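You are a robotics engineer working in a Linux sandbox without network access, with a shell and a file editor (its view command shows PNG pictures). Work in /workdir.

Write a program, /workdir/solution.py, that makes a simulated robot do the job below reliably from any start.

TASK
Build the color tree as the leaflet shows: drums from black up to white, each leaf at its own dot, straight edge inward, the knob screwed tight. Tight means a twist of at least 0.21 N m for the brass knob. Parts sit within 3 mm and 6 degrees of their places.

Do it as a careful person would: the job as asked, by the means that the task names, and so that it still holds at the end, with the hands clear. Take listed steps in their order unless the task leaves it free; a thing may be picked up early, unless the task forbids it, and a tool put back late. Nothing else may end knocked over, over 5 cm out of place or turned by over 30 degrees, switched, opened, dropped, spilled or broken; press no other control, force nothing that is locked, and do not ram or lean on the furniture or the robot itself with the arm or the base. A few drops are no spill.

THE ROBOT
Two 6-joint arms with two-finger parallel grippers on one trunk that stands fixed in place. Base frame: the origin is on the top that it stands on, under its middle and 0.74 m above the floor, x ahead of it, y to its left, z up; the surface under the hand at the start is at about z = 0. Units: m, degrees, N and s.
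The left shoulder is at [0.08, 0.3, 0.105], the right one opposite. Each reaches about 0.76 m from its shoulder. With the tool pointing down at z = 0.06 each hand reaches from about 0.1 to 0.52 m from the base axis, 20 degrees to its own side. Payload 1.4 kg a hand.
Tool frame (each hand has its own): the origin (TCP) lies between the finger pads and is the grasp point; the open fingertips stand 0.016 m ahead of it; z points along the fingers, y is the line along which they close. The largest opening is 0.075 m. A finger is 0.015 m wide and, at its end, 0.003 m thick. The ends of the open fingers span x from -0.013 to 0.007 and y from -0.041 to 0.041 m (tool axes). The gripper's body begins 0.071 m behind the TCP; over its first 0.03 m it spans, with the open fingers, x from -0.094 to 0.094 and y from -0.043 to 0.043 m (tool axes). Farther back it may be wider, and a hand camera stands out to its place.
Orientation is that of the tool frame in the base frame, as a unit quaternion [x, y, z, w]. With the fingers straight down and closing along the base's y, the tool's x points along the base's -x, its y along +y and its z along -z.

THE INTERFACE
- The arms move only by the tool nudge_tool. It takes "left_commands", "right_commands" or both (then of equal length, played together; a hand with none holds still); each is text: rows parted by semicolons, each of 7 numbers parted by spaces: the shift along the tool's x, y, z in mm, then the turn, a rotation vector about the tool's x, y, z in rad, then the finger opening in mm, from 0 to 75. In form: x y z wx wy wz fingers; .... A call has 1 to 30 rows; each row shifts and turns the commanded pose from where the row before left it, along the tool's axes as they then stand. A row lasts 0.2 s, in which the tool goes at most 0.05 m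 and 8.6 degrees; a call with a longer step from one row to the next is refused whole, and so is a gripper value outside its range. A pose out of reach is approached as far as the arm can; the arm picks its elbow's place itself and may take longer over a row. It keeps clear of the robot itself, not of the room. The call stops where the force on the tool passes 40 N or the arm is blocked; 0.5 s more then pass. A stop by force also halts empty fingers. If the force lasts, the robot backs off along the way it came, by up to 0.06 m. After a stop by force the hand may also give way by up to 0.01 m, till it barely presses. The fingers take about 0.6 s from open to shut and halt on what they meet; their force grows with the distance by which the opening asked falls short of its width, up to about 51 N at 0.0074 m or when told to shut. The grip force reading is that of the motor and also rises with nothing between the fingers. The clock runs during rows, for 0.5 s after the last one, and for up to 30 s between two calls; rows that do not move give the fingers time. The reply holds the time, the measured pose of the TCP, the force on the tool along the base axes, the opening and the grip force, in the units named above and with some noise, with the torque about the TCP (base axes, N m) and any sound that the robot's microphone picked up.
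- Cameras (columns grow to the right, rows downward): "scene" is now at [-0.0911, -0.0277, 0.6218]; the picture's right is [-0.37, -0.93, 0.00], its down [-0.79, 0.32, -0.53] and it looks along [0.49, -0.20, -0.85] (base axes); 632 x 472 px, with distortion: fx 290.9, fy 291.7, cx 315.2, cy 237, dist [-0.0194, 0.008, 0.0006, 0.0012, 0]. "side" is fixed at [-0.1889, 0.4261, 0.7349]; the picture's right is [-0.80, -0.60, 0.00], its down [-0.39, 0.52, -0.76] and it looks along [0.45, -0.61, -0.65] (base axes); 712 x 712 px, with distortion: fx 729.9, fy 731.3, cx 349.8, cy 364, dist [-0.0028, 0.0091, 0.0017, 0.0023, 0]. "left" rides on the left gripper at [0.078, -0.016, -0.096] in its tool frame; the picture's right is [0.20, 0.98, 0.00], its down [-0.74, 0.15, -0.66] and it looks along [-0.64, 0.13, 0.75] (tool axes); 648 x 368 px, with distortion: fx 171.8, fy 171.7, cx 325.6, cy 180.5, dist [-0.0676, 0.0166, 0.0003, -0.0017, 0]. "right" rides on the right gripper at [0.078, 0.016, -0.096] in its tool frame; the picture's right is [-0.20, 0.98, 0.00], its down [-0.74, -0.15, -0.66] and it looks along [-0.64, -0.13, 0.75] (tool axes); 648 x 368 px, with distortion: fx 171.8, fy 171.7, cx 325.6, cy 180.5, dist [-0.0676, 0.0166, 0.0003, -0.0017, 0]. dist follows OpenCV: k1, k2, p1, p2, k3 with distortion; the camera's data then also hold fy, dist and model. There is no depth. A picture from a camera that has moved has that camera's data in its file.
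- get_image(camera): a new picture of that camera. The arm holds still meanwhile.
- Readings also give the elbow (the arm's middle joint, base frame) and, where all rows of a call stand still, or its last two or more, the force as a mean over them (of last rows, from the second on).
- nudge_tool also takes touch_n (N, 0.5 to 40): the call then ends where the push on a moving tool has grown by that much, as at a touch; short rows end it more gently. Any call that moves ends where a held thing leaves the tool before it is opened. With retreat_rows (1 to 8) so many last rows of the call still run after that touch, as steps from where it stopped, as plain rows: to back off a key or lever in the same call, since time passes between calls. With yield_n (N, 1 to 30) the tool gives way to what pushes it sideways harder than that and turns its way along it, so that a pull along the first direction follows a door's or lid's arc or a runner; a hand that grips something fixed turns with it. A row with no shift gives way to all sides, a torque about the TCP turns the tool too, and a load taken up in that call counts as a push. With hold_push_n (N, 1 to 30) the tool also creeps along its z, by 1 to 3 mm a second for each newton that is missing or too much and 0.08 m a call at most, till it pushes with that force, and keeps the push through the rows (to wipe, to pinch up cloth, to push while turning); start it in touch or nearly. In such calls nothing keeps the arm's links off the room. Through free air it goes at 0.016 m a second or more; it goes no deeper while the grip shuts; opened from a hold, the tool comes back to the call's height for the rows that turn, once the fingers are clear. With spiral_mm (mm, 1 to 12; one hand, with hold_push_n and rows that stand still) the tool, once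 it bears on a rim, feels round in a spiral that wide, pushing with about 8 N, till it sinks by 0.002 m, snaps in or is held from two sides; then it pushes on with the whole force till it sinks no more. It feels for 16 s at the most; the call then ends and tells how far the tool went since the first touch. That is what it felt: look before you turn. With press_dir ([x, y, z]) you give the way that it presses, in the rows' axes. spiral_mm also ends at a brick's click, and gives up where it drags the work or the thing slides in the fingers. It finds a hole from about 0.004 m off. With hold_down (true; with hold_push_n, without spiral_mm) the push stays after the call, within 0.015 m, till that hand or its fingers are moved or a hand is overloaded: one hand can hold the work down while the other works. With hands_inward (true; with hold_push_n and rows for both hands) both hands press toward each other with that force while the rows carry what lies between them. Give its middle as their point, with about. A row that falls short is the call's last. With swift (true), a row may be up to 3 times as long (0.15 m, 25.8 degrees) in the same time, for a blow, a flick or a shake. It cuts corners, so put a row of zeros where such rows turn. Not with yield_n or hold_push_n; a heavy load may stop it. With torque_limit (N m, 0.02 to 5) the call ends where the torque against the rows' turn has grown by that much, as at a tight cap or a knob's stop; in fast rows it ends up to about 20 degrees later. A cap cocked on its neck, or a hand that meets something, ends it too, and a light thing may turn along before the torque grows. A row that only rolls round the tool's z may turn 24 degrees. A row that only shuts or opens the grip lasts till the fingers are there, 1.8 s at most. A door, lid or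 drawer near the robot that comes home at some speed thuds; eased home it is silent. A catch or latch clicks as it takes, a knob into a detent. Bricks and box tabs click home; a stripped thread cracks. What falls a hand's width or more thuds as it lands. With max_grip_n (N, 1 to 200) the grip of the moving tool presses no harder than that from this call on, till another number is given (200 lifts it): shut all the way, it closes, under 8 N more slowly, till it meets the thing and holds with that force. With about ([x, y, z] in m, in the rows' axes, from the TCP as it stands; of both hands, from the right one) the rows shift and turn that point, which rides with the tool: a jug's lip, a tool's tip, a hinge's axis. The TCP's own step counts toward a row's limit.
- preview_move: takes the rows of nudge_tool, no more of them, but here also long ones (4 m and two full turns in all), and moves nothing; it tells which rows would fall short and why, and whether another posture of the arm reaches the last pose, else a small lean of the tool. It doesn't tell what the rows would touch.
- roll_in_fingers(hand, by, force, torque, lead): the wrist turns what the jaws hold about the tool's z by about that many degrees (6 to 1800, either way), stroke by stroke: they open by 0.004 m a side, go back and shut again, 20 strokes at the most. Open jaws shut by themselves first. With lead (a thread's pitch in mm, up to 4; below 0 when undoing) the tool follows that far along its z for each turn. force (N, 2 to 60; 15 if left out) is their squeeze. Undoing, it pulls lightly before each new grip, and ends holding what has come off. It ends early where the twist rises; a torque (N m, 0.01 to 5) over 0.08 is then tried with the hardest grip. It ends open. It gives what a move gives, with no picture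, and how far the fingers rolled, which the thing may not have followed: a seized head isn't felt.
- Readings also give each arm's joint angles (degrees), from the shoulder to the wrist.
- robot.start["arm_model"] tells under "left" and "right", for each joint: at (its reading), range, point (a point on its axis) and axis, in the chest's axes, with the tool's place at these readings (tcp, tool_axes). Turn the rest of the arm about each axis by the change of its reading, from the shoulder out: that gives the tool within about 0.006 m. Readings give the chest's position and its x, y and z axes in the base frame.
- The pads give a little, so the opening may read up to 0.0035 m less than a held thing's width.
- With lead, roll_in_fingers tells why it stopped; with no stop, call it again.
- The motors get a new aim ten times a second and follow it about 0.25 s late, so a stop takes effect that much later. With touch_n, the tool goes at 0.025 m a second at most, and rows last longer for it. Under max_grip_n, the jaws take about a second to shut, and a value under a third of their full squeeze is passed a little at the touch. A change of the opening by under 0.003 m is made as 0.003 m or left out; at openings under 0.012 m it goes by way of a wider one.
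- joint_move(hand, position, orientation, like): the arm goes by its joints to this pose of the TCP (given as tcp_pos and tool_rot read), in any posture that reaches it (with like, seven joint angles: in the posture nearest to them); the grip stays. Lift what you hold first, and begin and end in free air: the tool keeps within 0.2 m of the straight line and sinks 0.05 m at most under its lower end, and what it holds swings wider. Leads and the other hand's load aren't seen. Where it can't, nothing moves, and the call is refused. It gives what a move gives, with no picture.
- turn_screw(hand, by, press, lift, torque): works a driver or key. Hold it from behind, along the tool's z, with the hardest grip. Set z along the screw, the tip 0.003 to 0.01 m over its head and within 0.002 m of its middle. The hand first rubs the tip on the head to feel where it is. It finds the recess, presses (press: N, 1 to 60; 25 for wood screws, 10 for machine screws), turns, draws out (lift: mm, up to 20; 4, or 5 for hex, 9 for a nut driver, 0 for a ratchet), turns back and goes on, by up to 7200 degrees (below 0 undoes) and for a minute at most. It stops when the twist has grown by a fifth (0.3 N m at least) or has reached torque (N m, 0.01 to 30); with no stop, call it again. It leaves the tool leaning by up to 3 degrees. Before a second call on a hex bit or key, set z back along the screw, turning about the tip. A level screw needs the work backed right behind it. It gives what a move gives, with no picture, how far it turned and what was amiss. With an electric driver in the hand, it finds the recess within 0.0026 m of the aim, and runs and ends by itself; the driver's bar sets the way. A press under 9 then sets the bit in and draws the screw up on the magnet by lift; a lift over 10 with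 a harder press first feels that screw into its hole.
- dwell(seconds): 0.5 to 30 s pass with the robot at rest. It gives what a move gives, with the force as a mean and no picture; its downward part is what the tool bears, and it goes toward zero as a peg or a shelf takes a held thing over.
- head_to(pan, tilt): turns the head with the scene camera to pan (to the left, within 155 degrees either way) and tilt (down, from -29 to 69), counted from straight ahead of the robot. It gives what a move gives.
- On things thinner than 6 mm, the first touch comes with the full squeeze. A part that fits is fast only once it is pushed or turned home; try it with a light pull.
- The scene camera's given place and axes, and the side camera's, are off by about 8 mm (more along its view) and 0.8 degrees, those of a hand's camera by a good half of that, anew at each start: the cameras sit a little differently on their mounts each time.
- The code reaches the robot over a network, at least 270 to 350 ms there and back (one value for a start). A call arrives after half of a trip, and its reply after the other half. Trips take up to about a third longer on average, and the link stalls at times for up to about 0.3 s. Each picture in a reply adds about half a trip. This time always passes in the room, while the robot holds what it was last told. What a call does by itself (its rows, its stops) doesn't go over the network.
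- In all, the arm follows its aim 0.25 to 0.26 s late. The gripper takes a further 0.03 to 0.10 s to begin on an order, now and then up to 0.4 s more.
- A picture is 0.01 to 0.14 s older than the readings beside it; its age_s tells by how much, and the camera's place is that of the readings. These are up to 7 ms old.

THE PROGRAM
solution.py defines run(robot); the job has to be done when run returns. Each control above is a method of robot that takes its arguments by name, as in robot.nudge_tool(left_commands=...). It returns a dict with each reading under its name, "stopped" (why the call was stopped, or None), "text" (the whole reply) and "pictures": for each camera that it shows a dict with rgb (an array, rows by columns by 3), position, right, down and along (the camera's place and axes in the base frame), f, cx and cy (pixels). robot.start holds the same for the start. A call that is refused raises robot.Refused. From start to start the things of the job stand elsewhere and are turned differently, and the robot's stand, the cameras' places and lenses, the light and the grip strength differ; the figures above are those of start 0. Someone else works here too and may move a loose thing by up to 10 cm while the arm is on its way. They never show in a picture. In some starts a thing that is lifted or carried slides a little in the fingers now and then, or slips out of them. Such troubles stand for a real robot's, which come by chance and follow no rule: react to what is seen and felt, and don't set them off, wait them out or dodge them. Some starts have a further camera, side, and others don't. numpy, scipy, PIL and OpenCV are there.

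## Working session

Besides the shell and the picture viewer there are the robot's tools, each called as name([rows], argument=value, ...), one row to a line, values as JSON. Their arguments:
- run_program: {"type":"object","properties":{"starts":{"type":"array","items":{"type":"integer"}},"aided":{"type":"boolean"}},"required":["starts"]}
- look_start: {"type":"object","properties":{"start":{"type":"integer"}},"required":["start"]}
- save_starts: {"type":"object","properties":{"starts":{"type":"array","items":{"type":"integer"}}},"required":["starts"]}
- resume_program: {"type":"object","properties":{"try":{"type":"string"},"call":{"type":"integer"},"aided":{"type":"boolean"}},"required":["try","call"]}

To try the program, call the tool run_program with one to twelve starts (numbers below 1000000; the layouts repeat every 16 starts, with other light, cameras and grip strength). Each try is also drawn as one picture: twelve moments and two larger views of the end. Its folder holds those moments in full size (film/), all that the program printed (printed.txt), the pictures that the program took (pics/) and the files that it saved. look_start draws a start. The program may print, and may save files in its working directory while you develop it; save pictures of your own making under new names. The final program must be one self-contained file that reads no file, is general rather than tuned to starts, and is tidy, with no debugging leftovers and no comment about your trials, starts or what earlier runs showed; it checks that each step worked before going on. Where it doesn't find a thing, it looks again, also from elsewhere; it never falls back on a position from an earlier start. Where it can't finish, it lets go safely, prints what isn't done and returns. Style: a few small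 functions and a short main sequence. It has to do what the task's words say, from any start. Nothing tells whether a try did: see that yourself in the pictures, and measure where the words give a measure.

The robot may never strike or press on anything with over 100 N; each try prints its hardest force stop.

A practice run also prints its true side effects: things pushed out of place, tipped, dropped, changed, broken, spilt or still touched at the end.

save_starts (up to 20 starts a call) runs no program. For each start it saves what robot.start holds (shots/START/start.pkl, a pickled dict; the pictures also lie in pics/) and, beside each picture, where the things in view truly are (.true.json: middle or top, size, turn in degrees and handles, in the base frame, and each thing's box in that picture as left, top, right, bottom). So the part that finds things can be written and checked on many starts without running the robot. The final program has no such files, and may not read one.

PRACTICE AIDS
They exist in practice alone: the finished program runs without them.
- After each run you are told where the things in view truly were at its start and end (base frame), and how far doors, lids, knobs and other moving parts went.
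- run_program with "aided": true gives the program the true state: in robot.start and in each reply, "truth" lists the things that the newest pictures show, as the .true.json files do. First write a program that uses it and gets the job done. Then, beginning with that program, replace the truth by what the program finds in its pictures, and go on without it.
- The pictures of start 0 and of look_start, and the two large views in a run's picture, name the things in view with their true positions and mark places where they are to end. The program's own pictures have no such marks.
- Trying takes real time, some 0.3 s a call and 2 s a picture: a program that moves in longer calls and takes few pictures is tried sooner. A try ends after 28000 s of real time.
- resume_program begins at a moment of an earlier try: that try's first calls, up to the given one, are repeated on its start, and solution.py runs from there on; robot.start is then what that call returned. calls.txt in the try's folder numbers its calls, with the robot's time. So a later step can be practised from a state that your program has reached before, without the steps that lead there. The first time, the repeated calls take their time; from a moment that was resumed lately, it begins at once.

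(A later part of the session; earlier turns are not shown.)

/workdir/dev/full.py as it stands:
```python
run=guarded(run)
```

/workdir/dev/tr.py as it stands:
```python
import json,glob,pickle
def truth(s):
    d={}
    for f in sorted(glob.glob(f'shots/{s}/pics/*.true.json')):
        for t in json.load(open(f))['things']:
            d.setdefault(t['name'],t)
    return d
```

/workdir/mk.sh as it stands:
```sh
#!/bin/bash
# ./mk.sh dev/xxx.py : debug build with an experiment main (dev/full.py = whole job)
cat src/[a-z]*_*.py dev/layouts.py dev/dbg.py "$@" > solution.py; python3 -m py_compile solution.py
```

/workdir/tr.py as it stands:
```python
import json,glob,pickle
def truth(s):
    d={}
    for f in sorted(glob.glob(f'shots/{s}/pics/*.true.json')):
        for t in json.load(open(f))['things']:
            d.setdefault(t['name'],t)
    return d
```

```bash
cd /workdir && cat src/g_motion.py src/h1_find.py src/h2_look.py
```

```text
# ---------------------------------------------------------------- moving an arm

DRIFT = spread(.7, .17)
FRICTION = np.array([.35, .7, -.7, .7, .45, .35])
SETTLE = np.array([2.2, -2, 1.7, -1.4, 1.15, -.9, .65, -.4, 0])[:, None] * FRICTION
STIFFNESS = np.radians([80, 80, 80, 10, 10, 10])
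REST = np.array([-20, -40, 85, 70, 90, 0.])


def read_pose(reply, side):
    return pose(reply[side + "_tcp_pos"], Rotation.from_quat(reply[side + "_tool_rot"]).as_matrix())


def blend(a, b, shares):
    """Poses on the straight way from a to b."""
    turned = Rotation.from_rotvec(np.outer(shares, vector(inv(a) @ b)[3:])).as_matrix()
    return pose(place(a) + np.outer(shares, place(b) - place(a)), a[:3, :3] @ turned)


def paces(a, b, step):
    """Shares of the way between two poses, so that no row goes or turns too far."""
    v = vector(inv(a) @ b)
    count = int(max(length(v[:3]) / step, length(v[3:]) / min(.11, step * 6))) + 1
    return np.arange(1, count + 1) / count


class Arm:
    """Angles are those of the motors; poses are true ones, as far as the belief knows the arm's errors."""

    def __init__(self, world, side):
        self.world, self.side, start = world, side, world.robot.start
        self.aim = self.read = read_pose(start, side)
        self.angles = joints(side, self.read)
        self.mount = inv(self.read) @ View(start["pictures"][side]).given
        self.opening = self.width = start[side + "_gripper_width"]
        world.belief.put(side + " errors", np.r_[np.zeros(7), .1, .05, .4, .5, 0],
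                         np.diag(np.r_[[2] * 6, 0, .1, .1, .2, .3, 0]) ** 2)
        world.belief.put(side, np.eye(4), DRIFT)
        world.add(side + " eye", self.mount, spread(4, .45), side)

    @property
    def load(self):
        return next((name for name in KIT if self.world.parent.get(name) == self.side), None)

    @property
    def other(self):
        return self.world.arms[OTHER[self.side]]

    def bent(self, angles, get=None):
        errors = (get or self.world.belief.values.get)(self.side + " errors")
        return angles + errors[..., :6] + errors[..., 6:] * weight_torques(self.side, angles)

    def tool(self, get=None):
        get = get or self.world.belief.values.get
        return links(self.side, self.bent(self.angles, get))[-1] @ get(self.side)

    def solve(self, poses):
        angles = joints(self.side, poses @ inv(self.world.belief.values[self.side]))
        return 2 * angles - self.bent(angles)

    def body(self, angles=None, opening=None, load=NO_BALLS):
        angles = self.angles if angles is None else angles
        return body(self.side, self.bent(angles), 1000 * (self.width if opening is None else opening), load)

    def mask(self, view):
        back = inv(self.world.belief.values[self.side + " eye"])
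        view.cover(apply(back, PALM), 2)
        for sign in (1, -1):
            for part in ([FINGER_TIP, FINGER_BACK[:3], FINGER_PAD[:3]], [FINGER_BACK[2:], FINGER_PAD[2:], FINGER_ROOT]):
                view.cover(apply(back, finger(np.vstack(part), self.width, sign)), 2)

    def arrive(self, read):
        """Takes in a new reading; what was learnt about the last place fades with the way gone."""
        moved = vector(inv(self.read) @ read)
        keep = np.exp(-length(moved[:3]) / .1 - length(moved[3:]) / .5)
        belief = self.world.belief
        belief.values[self.side] = motion(keep * vector(belief.values[self.side]))
        belief.loosen(self.side, (1 - keep ** 2) * DRIFT, keep)
        self.read, self.angles = read, joints(self.side, read)

    def hear(self, reply):
        for side, arm in self.world.arms.items():
            arm.arrive(read_pose(reply, side))
            arm.width = reply[side + "_gripper_width"]
        self.reply = reply
        debug_reply(self, reply)  #DBG
        if reply["stopped"]:
            self.aim = self.read
        for arm in self.world.arms.values():
            if arm.load and arm.width < .0015:
                lost = arm.load
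                self.world.forget(lost)
                raise Trouble("the %s slipped out of the fingers" % title(lost))

    def play(self, path, **options):
        """Runs through motor angles, one set a row; tells whether it got to the end."""
        poses = links(self.side, np.clip(path, *LIMITS.T))[-1]
        for part in np.split(poses, range(30, len(poses), 30)):
            steps = vector(inv(np.concatenate([[self.aim], part[:-1]])) @ part) * [1000, 1000, 1000, 1, 1, 1]
            rows = ";".join(" ".join(f"{v:.6f}" for v in (*step, min(1000 * self.opening, 75))) for step in steps)
            self.aim = part[-1]
            self.hear(self.world.robot.nudge_tool(**{self.side + "_commands": rows}, **options))
            if self.reply["stopped"]:
                return False
        return True

    def line(self, goal, step=.015):
        target = links(self.side, self.solve(goal))[-1]
        return joints(self.side, blend(self.aim, target, paces(self.aim, target, step)))

    def finish(self, path, settle, trust=.003):
        """A fading wiggle at the end frees the joints from their friction, so the aim's own error shows."""
        done = self.play(np.vstack([path, path[-1] + SETTLE]) if settle else path)
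        if done and settle and length(place(self.aim) - place(self.read)) < trust:
            self.aim = blend(self.aim, self.read, [.7])[0]
        return done

    def go(self, goal, settle=True, step=.015):
        """Goes straight to a pose and tells how far from it the tool came to rest."""
        self.finish(self.line(goal, step), settle)
        return length(place(self.tool()) - place(goal))

    def reach(self, goal):
        """Makes sure that the tool has got to a pose that it has just gone to."""
        if length(place(self.tool()) - place(goal)) > .0025 and self.go(goal) > .005:
            raise Trouble("the %s hand is held up" % self.side)

    def straining(self, poses, force, spot=np.zeros(3)):
        """The motor angles at which the soft joints put a force on a spot of the tool that is at the poses."""
        angles = self.solve(poses)
        return angles + torques(self.side, links(self.side, angles), apply(poses, spot), force) / STIFFNESS

    def press(self, goal, force, spot=np.zeros(3), step=.004):
        target = links(self.side, self.straining(goal, force, spot))[-1]
        self.finish(joints(self.side, blend(self.aim, target, paces(self.aim, target, step))), True, trust=0)

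    def grip(self, opening, force=200):
        self.opening = opening
        self.play([joints(self.side, self.aim)] * 4, max_grip_n=force)

    def clearance(self, angles, opening=None, load=None, without=(), other=None, over_table=999):
        """The least gap of the arm and its load to the things, the table, itself and the other arm."""
        if load is None:
            load = carried(self.load, self.world.belief.values[self.load]) if self.load else NO_BALLS
        centres, radii = self.body(angles, opening, load)
        gaps = distance(centres, self.world.solids([*without, self.load]) + self.world.fences)
        gaps = np.minimum(gaps, np.where(np.arange(len(radii)) < over_table, centres[..., 2], 1))
        own = ball_gap(centres[..., 13:, :], radii[13:], centres[..., :5, :], radii[:5])
        return np.min([(gaps - radii)[..., 2:].min(-1), own, ball_gap(centres, radii, *self.other.body(other))], 0)

    def ease(self, poses, opening, without=(), load=None):
        """How comfortable poses are while the other arm rests: 1 is easy, and below 0 they won't do."""
        angles = self.solve(poses)
        score = np.minimum(slack(angles) - 2, 10) / 10
        fine = score > 0
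        gaps = self.clearance(angles[fine], opening, load, without, other=REST, over_table=22)
        score[fine] = np.minimum(score[fine], (gaps - .004) / .02)
        return score

    def facing(self, spot):
        return bearing(spot - arm_base(self.side))

    def sweep(self, corners, step=.035):
        """Motor angles along straight stretches in joint space, with a halt at each corner."""
        path = []
        for a, b in zip(corners, corners[1:]):
            poses = links(self.side, np.linspace(a, b, 9))[-1]
            count = int(8 * np.max(np.linalg.norm(vector(inv(poses[:-1]) @ poses[1:]).reshape(8, 2, 3), axis=2)
                                   / [step, .125])) + 1
            path += [*np.linspace(a, b, count + 1)[1:], b]

    def route(self, goal, margin=.025):
        """The shortest clear way among a number that fold the arm more or less at both ends."""
        ends = np.array([joints(self.side, self.aim), goal])
        folded = np.c_[ends[:, :1], np.tile(REST[1:], (2, 1))]
        share, scatter = self.world.chance.uniform(size=(2, 400, 2, 1))
        vias = ends + share * (folded - ends) + scatter * self.world.chance.normal(0, 12, (400, 2, 6))
        ways = [ends] + [np.vstack([ends[0], via, goal]) for via in vias[slack(vias).min(1) > 2]]
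        ways.sort(key=lambda way: length(np.diff(way, axis=0) * [1, 1, 1, .5, .5, .3]).sum())
        opening = max(self.opening, self.width)
        spots, gaps = place(links(self.side, ends)[-1]), self.clearance(ends, opening)
        for way in ways:
            path = self.sweep(way, .02)
            away = length(place(links(self.side, path)[-1])[:, None] - spots)
            if (self.clearance(path, opening) > np.minimum((gaps - .003 + .2 * away).min(1), margin)).all():
                return way
        raise Trouble("no clear way for the %s arm" % self.side)

    def travel(self, goal, settle=True):
        """Goes through free air to a pose or to motor angles."""
        if not self.finish(self.sweep(self.route(self.solve(goal) if goal.ndim == 2 else goal)), settle, trust=.03):
            raise Trouble("the %s arm was stopped" % self.side)

    def rest(self, swing=0):
        angles = REST + [swing, 0, 0, 0, 0, 0]
        if np.abs(self.angles - angles).max() > 4:
            self.travel(angles, settle=False)


def carried(name, local):
    balls = KIT[name].balls
    return np.c_[apply(local, balls[:, :3]), balls[:, 3]]


def ball_gap(centres, radii, others, other_radii):
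    apart = length(centres[..., :, None, :] - others[..., None, :, :])
    return (apart - radii[:, None] - other_radii).min((-1, -2))


# ---------------------------------------------------------------- finding the things in a picture

OBLIQUE_EYE = np.array([.4, 0, .6])


def scatter(tones):
    return np.abs(tones - np.median(tones, 1, keepdims=True)).sum(-1).mean(-1)


def tints(view, poses, points):
    """The two colour axes at a thing's points, with the grey table as white."""
    return (view.tones(poses, points) - view.white) * [0, 1, 1]


def warmth(view, poses, points):
    """From 0 to 1, how much the points have the colour of wood or brass."""
    tint, wood = tints(view, poses, points), unit(chroma(WOOD))
    return np.clip((tint @ wood - 1.5 * length(np.cross(tint, wood))) / .15, 0, 1)


def facing_eye(view, spots):
    return pose(spots, turn(Z, bearing(place(view.pose) - spots)))


def combined(poses, changes):
    return (poses[:, None] @ changes).reshape(-1, 4, 4)


def foot_chances(world, view):
    """Poses of the foot and their scores: first by its rim, then by where each dot shows its colour."""
    poses = facing_eye(view, world.open_spots(view, .005, FOOT_TOP))
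    rims = view.scan(Round(FOOT_RADIUS, FOOT_TOP, .001, 0, WOOD).outline(OBLIQUE_EYE), poses, .006)
    near = np.arange(-.009, .01, .003)
    poses = combined(poses[np.argsort(-rims)[:1]], flat(*grid(near, near, np.arange(0, 360, 4))))
    return poses, view.scan(KIT["foot"].outline(None)[::2], poses, .004) - .35


def leaflet_chances(world, view):
    poses = combined(pose(world.open_spots(view, .009)), flat(0, 0, np.arange(-24, 25, 4)))
    poses = poses[place(poses)[:, 0] > place(world.where("foot"))[0]]
    return poses, view.scan(KIT["leaflet"].outline(None), poses, .007) - .3


def holder_chances(world, view):
    (deep, wide), top = Holder.half, Holder.height
    fronts = pose(world.open_spots(view, .004, top))
    fronts = fronts[warmth(view, fronts, [(0, -.005, top), (0, .005, top)]).min(1) > .5]
    poses = combined(fronts, flat(0, 0, np.arange(-60, 61, 3)) @ pose(X * (deep - .008)))
    poses = poses[warmth(view, poses, [(.009 - deep, y, top) for y in (-.08, -.04, .04, .08)]).mean(1) > .6]
    rim = np.vstack([line((-deep, -wide, 0), (-deep, wide, 0), -X, 8)]
                    + [line((-deep, side * wide, 0), (0, side * wide, 0), side * Y, 4) for side in (1, -1)])
    inner, outer = (np.array([warmth(view, poses, rim[:, :3] + way * rim[:, 6:9] + z * Z) for z in (0, top)])
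                    for way in (-.005, .005))
    return poses, inner.mean((0, 2)) - outer.min(0).mean(1) - .68


def round_chances(world, view, name):
    """A drum is known by the dark hole in its plain top, the disc and the knob by their colour."""
    part = KIT[name]
    top = ring(Z * part.height, .6 * part.radius, 8)[:, :3]
    poses = facing_eye(view, world.open_spots(view, .003, part.height))
    if name in DRUMS:
        hole = ring(Z * part.height, .002, 4)[:, :3]
        mark = np.minimum(view.tones(poses, top)[..., 0].min(1) - view.tones(poses, hole)[..., 0].min(1), .7)
    else:
        mark = .7 * warmth(view, poses, top).mean(1)
    poses, mark, outline = poses[mark > .1], mark[mark > .1], part.outline(OBLIQUE_EYE)
    around = outline[:32, :3] + .008 * outline[:32, 6:9]
    unrest = .5 * scatter(view.tones(poses, top)) + .4 * scatter(view.tones(poses, around) * [.3, 1, 1])
    return poses, view.scan(outline, poses, .0035) + .4 * mark - unrest - .4 * warmth(view, poses, around).mean(1) - .6


def chances(world, view, name):
    """Poses at which the view may show a thing, and their scores, which are above 0 where it does."""
    if isinstance(KIT[name], Round):
        return round_chances(world, view, name)
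    return {"foot": foot_chances, "leaflet": leaflet_chances}.get(name, holder_chances)(world, view)


def adopt(world, view, name, where):
    """Believes that a thing stands where a picture shows it, as far as that camera's pose can be trusted."""
    seen = inv(view.pose) @ where

    def on_table(get):
        eye = world.where(view.camera + " eye", get)
        ray = place(eye @ pose(place(seen))) - place(eye)
        return pose(place(eye) - ray * place(eye)[..., 2:] / ray[..., 2:], turn(Z, yaw(eye @ seen)))

    world.add(name, where, spread(0, 0))
    world.belief.redefine(name, on_table)
    world.belief.loosen(name, spread([3, 3, .2], [.1, .1, 0 if isinstance(KIT[name], Round) else 2.5]))
    world.sight(view, name, least=.15)


def hue_votes(world, view):
    """For each place in the holders and each hue, how well the straight edge there shows that hue."""
    edge_points = line((0, 0, .02), (0, 0, .125), X, 20)[:, :3]
    leans, hues, votes = pose(turn=turn(X, np.arange(-6, 6.1, .5))), unit(chroma(list(HUES.values()))), []
    for holder, place_in_holder in LEAF_PLACES:
        stand = world.where(holder) @ place_in_holder
        shown = view.colours(apply(stand, edge_points))[1] & ~world.hidden(view, apply(stand, edge_points - .003 * X))
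        tint = tints(view, stand @ leans, edge_points)[:, shown, None]
        likeness = (tint * hues).sum(-1) - length(np.cross(tint, hues))
        votes.append((np.maximum(likeness, 0) / (length(tint) + .15)).sum(1).max(0) / len(edge_points))
    return np.array(votes)


def name_leaves(world, votes):
    for hue, index in zip(HUES, linear_sum_assignment(-votes.T)[1]):
        holder, place_in_holder = LEAF_PLACES[index]
        world.add(hue, place_in_holder, spread([1, .4, .5], [3, 1, .5]), holder)


def missing(world):
    return [name for name in KIT if name not in world.parent and name not in HUES]


def recognise(world, view):
    """Adopts the missing things that a picture shows; the drums' names follow their brightness."""
    for name in missing(world):
        poses, scores = chances(world, view, name)
        debug_chances(world, view, name, poses, scores)  #DBG
        if scores.max(initial=0) > 0:
            adopt(world, view, name, poses[scores.argmax()])
            if name in DRUMS:
                top = view.tones(world.where(name)[None], ring(Z * KIT[name].height, .011, 12)[:, :3])
                world.shade[name] = np.median(top[..., 0]) - view.white[0]
        elif name == "foot":
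            return
        if name == HOLDERS[1] and name in world.parent and "red" not in world.parent:
            name_leaves(world, hue_votes(world, view))


# ---------------------------------------------------------------- looking and calibrating

def viewpoints(arm, spot, near, far, without=()):
    """Easy tool poses whose camera has a clear view of a spot."""
    uniform = arm.world.chance.uniform
    poses = tool(np.zeros(3), arm.facing(spot) + uniform(-60, 60, 800), uniform(10, 50, 800))
    rays = unit(np.c_[uniform(-.5, .5, 800), uniform(-.65, -.3, 800), np.ones(800)]) * uniform(near, far, (800, 1))
    poses = pose(spot - place(poses @ arm.mount @ pose(rays))) @ poses
    poses = poses[(arm.ease(poses, arm.opening) > .6) & (place(poses)[:, 2] > .08)]
    poses = poses[arm.clearance(arm.solve(poses)) > .03]
    blocked = shadowed(spot, place(poses @ arm.mount), arm.world.solids(without), np.zeros((0, 3)), np.zeros(0))
    return poses[~blocked]


def fit_fingers(arm, view):
    view.free[2:-2, 2:-2] = 1
    return arm.world.measure(view, arm.side, finger_outline(arm.width), spread(.3, .05), .2).good


def calibrate(arm):
    """Learns the arm's errors from its fingers and from the foot's dots, seen from several sides."""
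    world = arm.world
    poses = viewpoints(arm, place(world.where("foot")) + Z * FOOT_TOP, .2, .3, ["foot"])
    angles, novelty = arm.solve(poses), -length(arm.solve(poses) - arm.angles)
    good = 0
    for count in range(10):
        best = novelty.argmax()
        arm.opening = (.075, .03)[count % 2]
        arm.travel(poses[best])
        view = world.look(arm.side)
        good += world.sight(view, "foot").good
        fit_fingers(arm, view)
        if good == 5:
            return
        apart = length(angles - angles[best])
        novelty = np.minimum(novelty, apart) if count else apart
    raise Trouble("the %s camera does not find the foot's dots" % arm.side)


def scene_views(world):
    """Pictures of the whole table, with the arms and the head turned another way for each."""
    for swing, pan in ((0, 0), (45, -20), (-45, 20)):
        for arm in world.arms.values():
            arm.rest(swing)
        world.robot.head_to(pan=pan, tilt=62)
        yield world.look("scene")


def hand_views(world):
    """Closer pictures of the table around each arm's base."""
    for heading in (0, -70, 70, 130):
        for arm in world.arms.values():
            spot = arm_base(arm.side) * [1, 1, 0] + turn(Z, -heading * SIDE[arm.side]) @ X * .15
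            arm.other.rest()
            poses = viewpoints(arm, spot, .2, .35)
            if len(poses):
                arm.travel(poses[unit(place(poses @ arm.mount) - spot)[:, 2].argmax()])
                yield world.look(arm.side)


def search(world, names, views):
    """Looks through the views until the named things are found."""
    for view in views:
        recognise(world, view)
        if not set(names) & set(missing(world)):
            return world.fence_in()
    raise Trouble("cannot find the " + ", ".join(title(name) for name in missing(world)))


def sort_drums(world):
    """Gives the drums their names by their brightness."""
    for a, b in itertools.combinations(DRUMS, 2):
        if world.shade[a] > world.shade[b]:
            world.swap(a, b)
            world.shade[a], world.shade[b] = world.shade[b], world.shade[a]


def read_hues(world):
    """Names the leaves anew, from the scene camera and from a close look at each holder."""
    votes = hue_votes(world, next(scene_views(world)))
    for holder in HOLDERS:
        spot = apply(world.where(holder), (-.025, 0, .07))
        arm = min(world.arms.values(), key=lambda arm: length(spot - arm_base(arm.side)))
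        arm.other.rest()
        poses = viewpoints(arm, spot, .15, .25, world.on(holder))
        if len(poses):
            arm.travel(poses[(unit(spot - place(poses @ arm.mount)) @ world.where(holder)[:3, 0]).argmax()])
            view = world.look(arm.side)
            world.sight(view, holder, least=.15)
            votes += 2 * hue_votes(world, view)
    note("votes", (votes * 100).round())  #DBG
    name_leaves(world, votes)


def survey(world):
    for arm in world.arms.values():
        arm.go(tool(place(arm.tool()) + .12 * Z, arm.facing(place(arm.tool())), 35), settle=False, step=.03)
    search(world, ["foot", "leaflet", *HOLDERS], scene_views(world))
    for arm in world.arms.values():
        arm.other.rest()
        calibrate(arm)
    world.home = place(world.where("foot"))
    read_hues(world)
    if missing(world):
        search(world, KIT, itertools.chain(scene_views(world), hand_views(world)))
    sort_drums(world)
```

```bash
cd /workdir && cat src/i_rounds.py src/j_leaves.py src/z_main.py
```

```text
# ---------------------------------------------------------------- the drums, the disc and the knob

PINCH = np.array([0, 0, .013])
STACK = DRUMS + ["disc", "knob"]
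THREAD_PITCH, TIGHT = .00125, .4


def seat_height(name):
    return FOOT_TOP + sum(KIT[below].height for below in STACK[:STACK.index(name)])


def pinch(name, spot, heading, lean):
    """Tool poses that pinch a round part standing at the spot, the fingertips clear of what it stands on."""
    lowest = .002 + .003 * np.cos(np.radians(lean)) + .007 * np.abs(np.sin(np.radians(lean)))
    return raised(tool(spot, heading, lean), np.maximum(lowest, KIT[name].height / 2 - .002)) @ pose(-PINCH)


def jaws_for(name):
    return min(2 * KIT[name].radius + .02, .075)


def easiest_pinches(arm, name, spot, leans):
    """For each lean, the easiest heading to pinch a part at the spot, on the table or the rod, and its ease."""
    lean, offset = grid(leans, np.arange(-100, 101, 10))
    poses, without = pinch(name, spot, arm.facing(spot) + offset, lean), [name]
    ends = poses, backed(poses, .06)
    if spot[2] > FOOT_TOP:
        ends, without = (raised(poses, .02), raised(poses, -.025)), ["foot", *STACK]
    ease = np.min([arm.ease(end, jaws_for(name), without, NO_BALLS) for end in ends], 0)
    ease = np.where(ease > 0, ease * (1 - np.abs(offset) / 400), ease).reshape(len(leans), -1)
    return arm.facing(spot) + offset[ease.argmax(1)], ease.max(1)


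def plan_carry(world, name, spot):
    """A score, and the arm, lean and heading with which to take a part at the spot and set it on the rod."""
    leans, liking, plans = np.arange(5, 46, 5), {"black": 40, "dark grey": 40, "knob": 30}.get(name, 20), []
    for arm in world.arms.values():
        headings, ease = easiest_pinches(arm, name, spot, leans)
        ease = np.minimum(ease, easiest_pinches(arm, name, apply(world.where("foot"), Z * ROD_TOP), leans)[1])
        score = np.where(ease > .15, ease + 1 - np.abs(leans - liking) / 60, -1)
        plans += zip(score, [arm] * len(leans), leans, headings)
    return max(plans, key=lambda plan: plan[0])


def doubt_drum(world, view, name):
    """How much better than its own the outline of the next lighter drum fits, which differs in height."""
    where = world.where(name)
    doubt = 2 * (world.belief.doubt(world.between(view.camera + " eye", name)) + spread(1.5, .4))
    own, other = (view.fit(KIT[drum].outline(apply(inv(where), place(view.pose))), where, doubt).match
                  for drum in DRUMS[DRUMS.index(name):][:2])
    note("twin", name, own, other)  #DBG
    return other - own


def expect(world, view, name, least=.2):
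    """Sights a thing that has to be there, and forgets its place if it is not."""
    if not world.sight(view, name, least).good:
        world.forget(name)
        raise Trouble("the %s is not where it was" % title(name))


def take_round(arm, name, heading, lean):
    world, doubt = arm.world, 0
    grip = lambda: pinch(name, place(world.where(name)), heading, lean)
    arm.other.rest()
    arm.opening = jaws_for(name)
    arm.travel(backed(grip(), .06))
    for way in (.025, 0):
        view = world.look(arm.side)
        if name in DRUMS[:-1]:
            doubt += doubt_drum(world, view, name)
        world.belief.loosen(name, spread([2, 2, 0], 0))
        expect(world, view, name)
        arm.go(backed(grip(), way))
    if name in DRUMS[:-1]:
        lighter = DRUMS[DRUMS.index(name) + 1]
        if doubt > .06 + .5 * abs(world.shade[lighter] - world.shade[name]):
            world.swap(name, lighter)
            raise Trouble("two drums were mixed up")
    expect(world, world.look(arm.side), name, .12)
    arm.reach(grip())
    arm.grip(0)
    note("grip", name, arm.width, mm(inv(grip()) @ arm.tool()))  #DBG
    if abs(arm.width - 2 * KIT[name].radius + .0015) > .003:
        world.forget(name)
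        raise Trouble("the fingers missed the " + title(name))
    world.fasten(name, arm.side, spread([1.5, 1.5, .5], 1))
    world.sight(world.look(arm.side), name)
    arm.go(raised(backed(arm.tool(), .035), .02), settle=False)


def set_down(arm, suits=lambda spot: True):
    """Stands the round part in the hand on the nearest free spot of the table that suits."""
    world, name = arm.world, arm.load
    lean = np.degrees(np.arctan2(*world.belief.values[name][[0, 2], 2] * -1))
    spots = place(flat(*grid(np.arange(.14, .36, .03), np.arange(-.33, .34, .03))))
    spots = spots[distance(spots, world.solids([name])) > KIT[name].radius + .03]
    for spot in spots[np.argsort(length(spots - place(arm.tool())))]:
        (heading,), (ease,) = easiest_pinches(arm, name, spot, [lean])
        if ease > .3 and suits(spot):
            arm.travel(backed(holding(arm, spot, heading), .04))
            arm.go(holding(arm, spot + .001 * Z, heading))
            arm.grip(jaws_for(name))
            world.add(name, pose(spot), spread([3, 3, .2], [.1, .1, 0]))
            arm.go(backed(arm.tool(), .06), settle=False)
            return expect(world, world.look(arm.side), name)
    raise Trouble("no room to set down the " + title(name))


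def fetch_round(world, name):
    """Takes a part so that it can go on the rod; from an awkward place it is first moved to an easier one."""
    if plan_carry(world, name, place(world.where(name)))[0] < 0:
        leans, plans = np.arange(-30, 46, 5), []
        for arm in world.arms.values():
            headings, ease = easiest_pinches(arm, name, place(world.where(name)), leans)
            plans += zip(ease - np.abs(leans) / 400, [arm] * len(leans), leans, headings)
        score, arm, lean, heading = max(plans, key=lambda plan: plan[0])
        say("aside", name, score, arm.side, lean, heading)  #DBG
        if score < -.2:
            raise Trouble("no arm reaches the " + title(name))
        take_round(arm, name, heading, lean)
        set_down(arm, lambda spot: plan_carry(world, name, spot)[0] > 1.3)
    score, arm, lean, heading = plan_carry(world, name, place(world.where(name)))
    note("carry", name, score, arm.side, lean, heading)  #DBG
    take_round(arm, name, heading, lean)


def holding(arm, spot, heading):
    """The tool poses that hold the round part in the hand upright with its underside at a spot."""
    back = inv(arm.world.belief.values[arm.load])
    return pose(spot, turn(Z, heading - bearing(np.cross(back[:3, 1], Z)))) @ back


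def on_axis(arm, height, heading):
    return holding(arm, apply(arm.world.where("foot"), Z * height), heading)


def height_on_rod(world, name):
    return place(world.between("foot", name)())[2]


def easy_headings(arm, poses_for):
    """The longest unbroken run of headings at which the arm works at the rod's tip with ease."""
    headings = arm.facing(place(arm.world.where("foot"))) + np.arange(-90, 91, 5)
    ease = np.min([arm.ease(raised(poses_for(headings), up), .045, ["foot", *STACK], NO_BALLS) for up in (0, .025)], 0)
    runs = [run[1:] for run in np.split(np.r_[0, headings], 1 + np.flatnonzero(ease < .3))]
    return max(runs, key=len)


def onto_rod(arm, heading):
    """Brings the hole of the part in the hand onto the tip of the rod."""
    world, name = arm.world, arm.load
    arm.travel(on_axis(arm, ROD_TOP + .025, heading))
    for attempt in range(4):
        world.belief.loosen(name, spread(2, 2))
        for height in (.006, .004):
            view = world.look(arm.side)
            world.sight(view, "foot")
            world.sight(view, name)
            arm.go(on_axis(arm, ROD_TOP + height, heading))
        shift = pose(np.r_[world.chance.normal(size=2), 0] * .0007 * attempt)
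        arm.press(shift @ on_axis(arm, ROD_TOP - .007, heading), -Z, PINCH, .003)
        note("onto", name, mm(world.between("foot", name)()))  #DBG
        if height_on_rod(world, name) < ROD_TOP - .003:
            return
        say("missed rod", name, mm(world.between("foot", name)()))  #DBG
        arm.go(on_axis(arm, ROD_TOP + .012, heading))
    raise Trouble("the %s does not go onto the rod" % title(name))


def holder_of(world, name):
    return world.arms.get(world.parent[name])


def stack(world, name):
    """Threads a drum or the disc onto the rod."""
    if not holder_of(world, name):
        fetch_round(world, name)
    arm, seat = holder_of(world, name), seat_height(name)
    headings = easy_headings(arm, lambda headings: on_axis(arm, ROD_TOP, headings))
    heading = headings.mean() if len(headings) else arm.facing(place(world.where("foot")))
    onto_rod(arm, heading)
    lowest = ROD_TOP - .065 / np.cos(np.radians(180 - tilt(arm.tool()))) - KIT[name].height / 2
    arm.go(on_axis(arm, max(lowest, seat + .002), heading), settle=False, step=.008)
    note("low", name, mm(world.between("foot", name)()))  #DBG
    world.add(name, pose(Z * seat), spread([.5, .5, 1], .5), "foot")
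    arm.grip(2 * KIT[name].radius + .012)
    arm.go(raised(arm.tool(), ROD_TOP + .04 - place(arm.tool())[2]), settle=False)
    world.sight(world.look(arm.side), name)


def screw_on(world, name):
    """Sets the knob on the rod and turns it, grip after grip, till it holds against the twist twice running."""
    if not holder_of(world, name):
        fetch_round(world, name)
    arm = holder_of(world, name)
    headings = easy_headings(arm, lambda headings: on_axis(arm, ROD_TOP - .01, headings))
    if len(headings) < 5:
        raise Trouble("no room to turn the knob")
    swing = min(np.ptp(headings), 90)
    headings = headings.mean() + swing * np.linspace(.5, -.5, int(swing / 5) + 1)
    onto_rod(arm, headings[0])
    held, height, stops = world.belief.values[name], height_on_rod(world, name), 0
    for stroke in range(int(9 * 360 / swing)):
        before = yaw(world.where("foot"))
        path = arm.straining(on_axis(arm, height, headings), -1.5 * Z, PINCH)
        done = arm.play(np.vstack([path, path[-1:]]), torque_limit=TIGHT)
        reached = bearing(np.cross(arm.tool()[:3, 1], Z))
        height = max(height - THREAD_PITCH * wrap(headings[0] - reached) / 360, seat_height(name))
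        arm.press(on_axis(arm, height, reached), 0 * Z)
        back = arm.solve(on_axis(arm, height, np.linspace(reached, headings[0], 15)))
        world.add(name, pose(Z * height), spread([.5, .5, 1], .5), "foot")
        arm.grip(.045)
        arm.finish(back, True)
        world.belief.loosen("foot", spread([.5, .5, 0], [0, 0, 5]))
        view = world.look(arm.side)
        world.sight(view, "foot")
        dragged = wrap(before - yaw(world.where("foot")))
        stops = stops + 1 if not done and wrap(headings[0] - reached) < 40 or dragged > 3 else int(not done)
        note("stroke", stroke, done, headings[0] - reached, dragged, height * 1000, view.truth.get("brass knob"))  #DBG
        if stops >= 2:
            say("tight", stroke, done, headings[0] - reached, dragged, height * 1000)  #DBG
            return arm.go(raised(arm.tool(), .03), settle=False)
        arm.grip(0)
        if arm.width < .027:
            world.forget(name)
            raise Trouble("the knob came off the rod")
        world.add(name, held, spread(1, 1), arm.side)
    raise Trouble("the knob does not get tight")


# ---------------------------------------------------------------- the leaves

LEAF_OPENING = .028
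LOW_GRIP = tool((.011, 0, .036), 0, 120)


def top_grip(lean):
    return tool((.016, 0, .118), 0, lean)


def outer_grip(hue):
    """The grip on a leaf's stepped side, with no corner so deep in the jaws that it blocks them."""
    grip = tool((.052, 0, .073), 180, 52)
    return backed(grip, max(0, -apply(inv(grip), KIT[hue].corners)[:, 2].min() - .046))


def pinch_leaf(arm, hue):
    """Shuts the fingers on a leaf, which then lies in the middle plane of the jaws."""
    belief = arm.world.belief
    arm.grip(0)
    if not .0015 < arm.width < .006:
        raise Trouble("the fingers missed the %s leaf" % hue)
    arm.world.fasten(hue, arm.side, spread(0, 0))
    held = belief.values[hue]
    along, normal = unit(held[:3, 0] * [1, 0, 1]), np.sign(held[1, 1]) * Y
    belief.values[hue] = pose(place(held) * [1, 0, 1], np.c_[along, normal, np.cross(along, normal)])
    belief.loosen(hue, spread([1, .4, .7], [.3, .7, .3]), keep=np.array([1, 0, 1, 0, 1, 0]))


def fetching_lean(arm, hue):
    """The lean at which an arm can draw a leaf out of its holder, or None."""
    for lean in (35, 45, 55, 65):
        grip = arm.world.where(hue) @ top_grip(lean)
        if arm.ease(np.array([grip, raised(grip, .035), backed(grip, .06)]), LEAF_OPENING, [hue]).min() > .1:
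            return lean


def take_leaf(arm, hue):
    world, lean = arm.world, fetching_lean(arm, hue)
    grip = lambda: world.where(hue) @ top_grip(lean)
    arm.other.rest()
    arm.opening = LEAF_OPENING
    arm.travel(grip() @ pose((.02, 0, -.065)))
    for way in (.035, 0):
        view = world.look(arm.side)
        world.sight(view, world.parent[hue], .15)
        world.sight(view, hue)
        arm.go(backed(grip(), way))
    world.sight(world.look(arm.side), hue)
    note("grip", hue, lean, mm(inv(grip()) @ arm.tool()))  #DBG
    arm.reach(grip())
    pinch_leaf(arm, hue)
    arm.go(raised(arm.tool(), .035), settle=False, step=.008)
    arm.go(world.where(hue) @ pose((-.05, 0, .02)) @ inv(world.belief.values[hue]), settle=False)


def meeting_place(giver, hue, grip):
    """A pose of the leaf in free air at which the other hand can take it with a grip."""
    world, taker, uniform, count = giver.world, giver.other, giver.world.chance.uniform, 20000
    spots = np.c_[uniform(.12, .38, count), uniform(-.2, .2, count), uniform(.1, .34, count)]
    poses = tool(spots, uniform(-120, 120, count), uniform(10, 105, count)) @ inv(grip)
    held = inv(world.belief.values[hue])
    poses = poses[np.minimum(slack(giver.solve(poses @ held)), slack(taker.solve(poses @ grip))) > 12][:600]
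    ease = np.min([giver.ease(poses @ held, 0), taker.ease(poses @ grip, 0, [hue], carried(hue, inv(grip))),
                   giver.ease(backed(poses @ held, .05), LEAF_OPENING, [hue], NO_BALLS),
                   taker.ease(backed(poses @ grip, .085), LEAF_OPENING, [hue], NO_BALLS)], 0)
    between = ball_gap(*giver.body(giver.solve(poses @ held)), *taker.body(taker.solve(poses @ grip), LEAF_OPENING))
    gaps = giver.clearance(giver.solve(poses @ held), other=REST)
    score = ease + 20 * np.minimum(gaps, .04) - 2 * place(poses @ grip)[:, 2] + 2 * place(poses @ grip)[:, 0]
    fine = (ease > .3) & (between > .002)
    if not fine.any():
        raise Trouble("no place for the hands to meet")
    note("meeting", fine.sum(), ease[fine].max(), between[fine].min())  #DBG
    return poses[fine][score[fine].argmax()]


def resight(arm, hue):
    """Looks how the leaf lies in the hand now, for it may have slid."""
    arm.world.belief.loosen(hue, spread([2.5, 0, 2.5], [0, 2.5, 0]))
    return arm.world.sight(arm.world.look(arm.side), hue).good


def hand_over(giver, hue, local):
    world, taker = giver.world, giver.other
    grip = lambda: world.where(hue) @ local
    taker.rest()
    giver.travel(meeting_place(giver, hue, local) @ inv(world.belief.values[hue]))
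    resight(giver, hue)
    taker.opening = LEAF_OPENING
    taker.travel(backed(grip(), .085) @ pose(-.04 * SIDE[taker.side] * Y))
    world.belief.loosen(taker.side, spread(2, .3))
    for way in (.085, .03, 0):
        world.sight(world.look(taker.side), hue)
        taker.go(backed(grip(), way))
    world.sight(world.look(taker.side), hue)
    note("taken", hue, mm(inv(grip()) @ taker.tool()))  #DBG
    taker.reach(grip())
    pinch_leaf(taker, hue)
    giver.grip(LEAF_OPENING)
    giver.go(backed(giver.tool(), .05), settle=False)
    world.sight(world.look(giver.side), hue)
    giver.rest()


def over_slot(world, hue, out, up, lean=0, angle=0):
    """A leaf's pose off its place in the foot, leaning outward about the outer corner of its tab."""
    corner = pose(TAB_OUTER * X)
    return (world.where("foot") @ flat(0, 0, angle) @ seat(hue) @ pose((out, 0, up))
            @ corner @ pose(turn=turn(Y, lean)) @ inv(corner))


def insert(arm, hue):
    world = arm.world
    tool_at = lambda *where: over_slot(world, hue, *where) @ inv(world.belief.values[hue])

    def report(word):  #DBG
        corner = pose(TAB_OUTER * X)  #DBG
        note(word, hue, mm(inv(corner) @ inv(seat(hue)) @ world.between("foot", hue)() @ corner))  #DBG

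    arm.travel(tool_at(.035, .045, 7))
    resight(arm, hue)
    for out, up in ((.01, .028), (-.002, .020), (-.002, .020)):
        view = world.look(arm.side)
        world.sight(view, "foot")
        world.sight(view, hue)
        arm.go(tool_at(out, up, 7))
    report("over")  #DBG
    tab, outward = apply(world.belief.values[hue], .03 * X), over_slot(world, hue, 0, 0)[:3, 0]
    arm.press(tool_at(-.002, .012, 7), -Z, tab)
    report("corner")  #DBG
    arm.press(tool_at(0, .012), outward - 2 * Z, tab)
    report("upright")  #DBG
    arm.press(tool_at(0, 0), -3 * Z, tab)
    report("down")  #DBG
    if place(world.between("foot", hue)())[2] > LEAF_SEAT[2] + .005:
        world.look(arm.side)  #DBG
        arm.go(tool_at(.01, .035, 7))
        raise Trouble("the %s leaf missed its slot" % hue)
    arm.press(tool_at(0, 0), 0 * Z, tab)
    report("eased")  #DBG
    world.add(hue, seat(hue), spread([1, .5, 1], [2, 1, 1]), "foot")
    arm.grip(.02)
    arm.go(backed(arm.tool(), .06), settle=False)
    view = world.look(arm.side)
    world.sight(view, "foot")
    world.sight(view, hue)
    say("set", hue, mm(inv(seat(hue)) @ world.belief.values[hue]), debug_leaf(view, hue))  #DBG


def plant(world, hue, setter):
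    """Brings a leaf into its slot; the arm that sets it has to take it over by its stepped side."""
    if not holder_of(world, hue):
        take_leaf(setter.other if fetching_lean(setter.other, hue) else setter, hue)
    if setter.load and apply(inv(world.belief.values[hue]), -.1 * Z)[0] < 0:
        hand_over(setter, hue, LOW_GRIP)
    if not setter.load:
        hand_over(setter.other, hue, outer_grip(hue))
    insert(setter, hue)


# ---------------------------------------------------------------- turning the foot, so that a slot faces an arm

def setting_ease(arm, hue, angles):
    """How easily an arm sets a leaf once the foot is turned by each of the angles."""
    world, grip = arm.world, outer_grip(hue)
    seated = over_slot(world, hue, 0, 0, 0, angles) @ grip
    poses = seated, backed(seated, .06), over_slot(world, hue, .035, .045, 7, angles) @ grip
    return np.min([arm.ease(poses, .02, [hue, *world.on("foot")], NO_BALLS) for poses in poses], 0)


def next_leaf(world):
    """The leaf to set next, the arm to set it, and the turn of the foot after which the most leaves can follow."""
    angles, options = np.arange(-180, 180, 4), {}
    groups = [[hue for hue in group if world.parent[hue] != "foot"] for group in LEAF_STEPS]
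    for hue in itertools.chain(*groups):
        able = [arm for arm in world.arms.values() if fetching_lean(arm, hue)]
        eases = {arm: setting_ease(arm, hue, angles) for arm in world.arms.values()}
        eases = {arm: np.where(angles, np.minimum(np.roll(ease, 2), np.roll(ease, -2)).clip(None, ease), ease)
                 for arm, ease in eases.items()}
        direct = {arm: ease for arm, ease in eases.items() if arm.other in able and ease.max() > .3}
        options[hue] = direct or {arm: ease for arm, ease in eases.items() if able}
    groups, score, going = [group for group in groups if group], -np.abs(angles) / 300, True
    best = {hue: np.max([*eases.values(), angles * 0], 0) for hue, eases in options.items()}
    for group in groups:
        score = score + going * sum((best[hue] > .15) * (1 + .3 * best[hue]) for hue in group)
        going = going & np.all([best[hue] > .15 for hue in group], 0)
    index = np.argmax(score + 99 * ((angles == 0) & (score > 1)))
    hue = max(groups[0], key=lambda hue: best[hue][index])
    if best[hue][index] <= .15:
        raise Trouble("no arm can set the %s leaf" % hue)
    return hue, max(options[hue], key=lambda arm: options[hue][arm][index]), angles[index]


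def rod_grip(spot, heading, lean):
    return backed(tool(spot + Z * (ROD_TOP - .011), heading, lean), .01)


def plan_stroke(world, angle):
    """The arm, lean and first heading for the longest part of a turn about the rod, and that part."""
    plans = []
    for arm, lean in itertools.product(world.arms.values(), range(20, 46, 5)):
        easy = easy_headings(arm, lambda headings: rod_grip(place(world.where("foot")), headings, lean))
        if len(easy) > 2:
            part = np.clip(angle, -np.ptp(easy), np.ptp(easy))
            far = length(place(world.where("foot")) - arm_base(arm.side))
            plans.append((abs(part) + .1 * np.ptp(easy) - .2 * lean - 200 * far, arm, lean, easy.mean() - part / 2, part))
    if not plans:
        raise Trouble("no arm can turn the foot")
    return max(plans, key=lambda plan: plan[0])[1:]


def turn_foot(world, angle, lift=.01):
    """Lifts the foot a little by the tip of its rod and turns it by the angle, or by a part of it."""
    arm, lean, heading, angle = plan_stroke(world, angle)
    note("stroke", arm.side, lean, heading, angle, mm(world.where("foot")))  #DBG
    grip = lambda: rod_grip(place(world.where("foot")), heading, lean)
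    arm.other.rest()
    arm.opening = .03
    arm.travel(raised(grip(), .03))
    world.sight(world.look(arm.side), "foot")
    arm.go(grip())
    arm.reach(grip())
    arm.grip(0)
    if not .004 < arm.width < .011:
        raise Trouble("the fingers missed the rod")
    for _ in range(4):
        arm.press(raised(grip(), lift), world.weight * Z, .01 * Z)
        lacking = lift - place(arm.tool())[2] + place(grip())[2]
        note("lift", world.weight, (place(arm.tool()) - place(grip())) * 1000)  #DBG
        if abs(lacking) < .003:
            break
        world.weight = min(world.weight + 300 * lacking, 20)
    shares = np.linspace(0, 1, int(abs(angle) / 4) + 6)
    spots = place(blend(world.where("foot"), pose(world.home), shares)) + lift * Z
    arm.finish(arm.straining(rod_grip(spots, heading + angle * shares, lean), world.weight * Z, .01 * Z), True, trust=0)
    note("swung", (place(arm.tool()) - place(rod_grip(world.home, heading + angle, lean))) * 1000)  #DBG
    arm.press(rod_grip(world.home, heading + angle, lean), 0 * Z)
    spot = apply(arm.tool(), .01 * Z) * [1, 1, 0]
    world.belief.values["foot"] = flat(*spot[:2], yaw(world.where("foot")) + angle)
    world.belief.loosen("foot", spread([4, 4, 0], [0, 0, 6]))
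    arm.grip(.03)
    arm.go(raised(arm.tool(), .03), settle=False)
    view = world.look(arm.side)
    world.sight(view, "foot")
    say("turned", angle, world.weight, (place(world.where("foot")) - world.home) * 1000, yaw(world.where("foot")), view.truth.get("color tree foot"))  #DBG


# ---------------------------------------------------------------- the job

def back_off(world):
    """Opens each empty hand and draws it back from whatever it is near."""
    for arm in world.arms.values():
        if not arm.load:
            arm.grip(max(arm.opening, min(arm.width + .015, .075)))
            if arm.clearance(arm.angles) < .015:
                arm.go(backed(arm.tool(), .05), settle=False)


def persist(world, step, *arguments):
    """Does a step; after trouble it backs off, looks for what is lost, and goes on from what then holds."""
    for tries_left in range(5, -1, -1):
        try:
            if set(KIT) - set(world.parent):
                search(world, KIT, itertools.chain(scene_views(world), hand_views(world)))
            return step(world, *arguments)
        except Trouble as trouble:
            say("TROUBLE", trouble)  #DBG
            back_off(world)
            if not tries_left:
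                raise


def plant_leaves(world):
    while set(HUES) - set(world.on("foot")):
        hue, setter, angle = next_leaf(world)
        note("next", hue, setter.side, angle)  #DBG
        if angle:
            persist(world, turn_foot, angle)
        else:
            persist(world, plant, hue, setter)


def run(robot):
    world = World(robot)
    survey(world)
    say("surveyed", debug_survey(world))  #DBG
    for drum in DRUMS:
        persist(world, stack, drum)
    plant_leaves(world)
    persist(world, stack, "disc")
    persist(world, screw_on, "knob")
    for arm in world.arms.values():
        arm.rest()
    world.look("scene")  #DBG
```

```bash
cd /workdir && ./mk.sh dev/full.py && cat dev/lib.py
```

```text
import sys,glob,pickle,json
sys.path.insert(0,'/workdir/dev')
for _f in sorted(glob.glob('/workdir/src/[a-z]*_*.py')): exec(compile(open(_f).read(),_f,'exec'))
for _f in ('layouts','dbg'): exec(compile(open(f'/workdir/dev/{_f}.py').read(),_f+'.py','exec'))
np.set_printoptions(precision=2,suppress=True,linewidth=200)
from tr import truth
def draw(view,fits,size=(175,125),sc=4,txt=''):
    v=cv2.resize(view.rgb[...,::-1].clip(0,255).astype(np.uint8),None,fx=sc,fy=sc,interpolation=cv2.INTER_CUBIC)
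    m=cv2.resize(view.free,None,fx=sc,fy=sc)<.5;v[m]=v[m]*.7+[60,0,0]
    fits=[f for f in fits if hasattr(f,'uv')]
    for f in fits:
        for u,w in zip(f.uv,f.agree): cv2.circle(v,tuple(((u+.5)*sc-.5).round().astype(int).clip(-9999,9999)),1,(0,255,0) if w>.35 else (0,0,255),-1)
    c=np.clip(np.median(fits[0].uv,0),0,view.rgb.shape[1::-1])*sc if fits else np.array(v.shape[1::-1])/2
    v=cv2.getRectSubPix(v,(size[0]*sc,size[1]*sc),tuple(map(float,c.round())))
    cv2.putText(v,txt,(4,14),0,.5,(0,255,255),1)
    return v
def sheet(ims,cols,f='v/a.png',sc=1):
    ims=list(ims)+[ims[0]*0]*(-len(ims)%cols)
    m=np.vstack([np.hstack(ims[i:i+cols]) for i in range(0,len(ims),cols)])
    cv2.imwrite(f,cv2.resize(m,None,fx=sc,fy=sc,interpolation=cv2.INTER_AREA))
def tcp_of(rd,h): return pose(rd[h+'_tcp_pos'],Rotation.from_quat(rd[h+'_tool_rot']).as_matrix())
def adjoint(t):
    out = np.kron(np.eye(2), t[:3, :3])
    out[:3, 3:] = np.cross(t[:3, 3], t[:3, :3].T).T
    return out

class Fake:
    """kinematic stand-in"""
    def __init__(s,n): s.start=pickle.load(open(f'/workdir/shots/{n}/start.pkl','rb'))
def fake_world(n):
    w=World(Fake(n));seed(w,LAYOUTS[n%16],0)
    w.add('leaflet',flat(*LEAFLETS[n%16]),spread(3,1));w.fence_in()
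    for a in w.arms.values(): a.angles=REST;a.aim=a.read=links(a.side,a.angles)[-1]
    return w
def load_views(run):
    V=pickle.load(open(f'/workdir/runs/{run}/views.pkl','rb'))
    for v in V: v['picture']['rgb']=cv2.imdecode(v['picture']['rgb'],1)
    return {v['n']:v for v in V}
def crop(v,box=None,sc=1,g=1):
    im=v['picture']['rgb'][...,::-1]
    if box: im=im[box[1]:box[3],box[0]:box[2]]
    im=cv2.resize((255*(im/255)**g).astype(np.uint8),None,fx=sc,fy=sc,interpolation=cv2.INTER_CUBIC)
    cv2.putText(im,str(v['n']),(4,14),0,.5,(0,255,255),1)
    return im
def restore(v):
    w=fake_world(1);w.belief.values=dict(v['values']);w.parent=dict(v['parent']);w.belief.cov=v['cov'].astype(float);w.belief.rows=v['rows']
    for s,a in w.arms.items(): a.angles=v['angles'][s];a.width=v['width'][s]
    view=View(v['picture']);view.camera=v['camera']
    if view.camera!='scene': w.arms[view.camera].mask(view)
    view.pose=w.where(view.camera+' eye');view.white=np.median(view.tones(pose(w.open_spots(view,.03)),[np.zeros(3)]),(0,1));return w,view
```

run_program(starts=[0], aided=true)

```text
start 0: the program ran to its end; ended at 89 s after 27 calls; force stops 0; side effects: none; picture: runs/017_start0/film.png
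truly, at the start (base frame, m): color tree foot middle [0.284, -0.171, 0.087], turned 177.0 degrees; black drum middle [0.264, -0.345, 0.016], turned 128.0 degrees; dark grey drum middle [0.125, 0.059, 0.014], turned 165.0 degrees; light grey drum middle [0.25, -0.424, 0.016], turned 37.0 degrees; white drum middle [0.23, -0.03, 0.015], turned 175.0 degrees; green hue leaf middle [0.425, 0.122, 0.075], turned 24.0 degrees; red hue leaf middle [0.444, 0.08, 0.076], turned 24.0 degrees; purple hue leaf middle [0.463, 0.039, 0.076], turned 24.0 degrees; yellow hue leaf middle [0.482, -0.003, 0.075], turned 24.0 degrees; blue hue leaf middle [0.376, -0.348, 0.076], turned 35.0 degrees; pink hue leaf middle [0.404, -0.387, 0.075], turned 34.0 degrees; orange hue leaf middle [0.43, -0.423, 0.075], turned 35.0 degrees; teal hue leaf middle [0.448, -0.467, 0.075], turned 35.0 degrees; top disc middle [0.238, 0.185, 0.007], turned -54.0 degrees; brass knob middle [0.296, -0.579, 0.009], turned 91.0 degrees; leaf holder middle [0.434, 0.051, 0.012], turned -66.0 degrees
truly, at the end (base frame, m): color tree foot middle [0.232, -0.206, 0.087], turned 177.0 degrees; black drum middle [0.264, -0.345, 0.016], turned 128.0 degrees; dark grey drum middle [0.125, 0.059, 0.014], turned 165.0 degrees; light grey drum middle [0.25, -0.424, 0.016], turned 37.0 degrees; white drum middle [0.23, -0.03, 0.015], turned 175.0 degrees; green hue leaf middle [0.425, 0.122, 0.075], turned 24.0 degrees; red hue leaf middle [0.444, 0.08, 0.076], turned 24.0 degrees; purple hue leaf middle [0.463, 0.039, 0.076], turned 24.0 degrees; yellow hue leaf middle [0.482, -0.003, 0.075], turned 24.0 degrees; blue hue leaf middle [0.376, -0.348, 0.076], turned 35.0 degrees; pink hue leaf middle [0.404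, -0.387, 0.075], turned 34.0 degrees; orange hue leaf middle [0.43, -0.423, 0.075], turned 35.0 degrees; teal hue leaf middle [0.448, -0.467, 0.075], turned 35.0 degrees; top disc middle [0.238, 0.185, 0.007], turned -54.0 degrees; brass knob middle [0.296, -0.579, 0.009], turned 91.0 degrees; leaf holder middle [0.434, 0.051, 0.012], turned -66.0 degrees
[88s c26] Traceback (most recent call last):
  File "solution.py", line 1783, in run
    try: f(robot)
         ~^^^^^^^
  File "solution.py", line 1698, in run
    survey(world)
    ~~~~~~^^^^^^^
  File "solution.py", line 1175, in survey
    calibrate(arm)
    ~~~~~~~~~^^^^^
  File "solution.py", line 1111, in calibrate
    raise Trouble("the %s camera does not find the foot's dots" % arm.side)
<run_path>.Trouble: the left camera does not find the foot's dots

[88s c26] cpu 14.010
```

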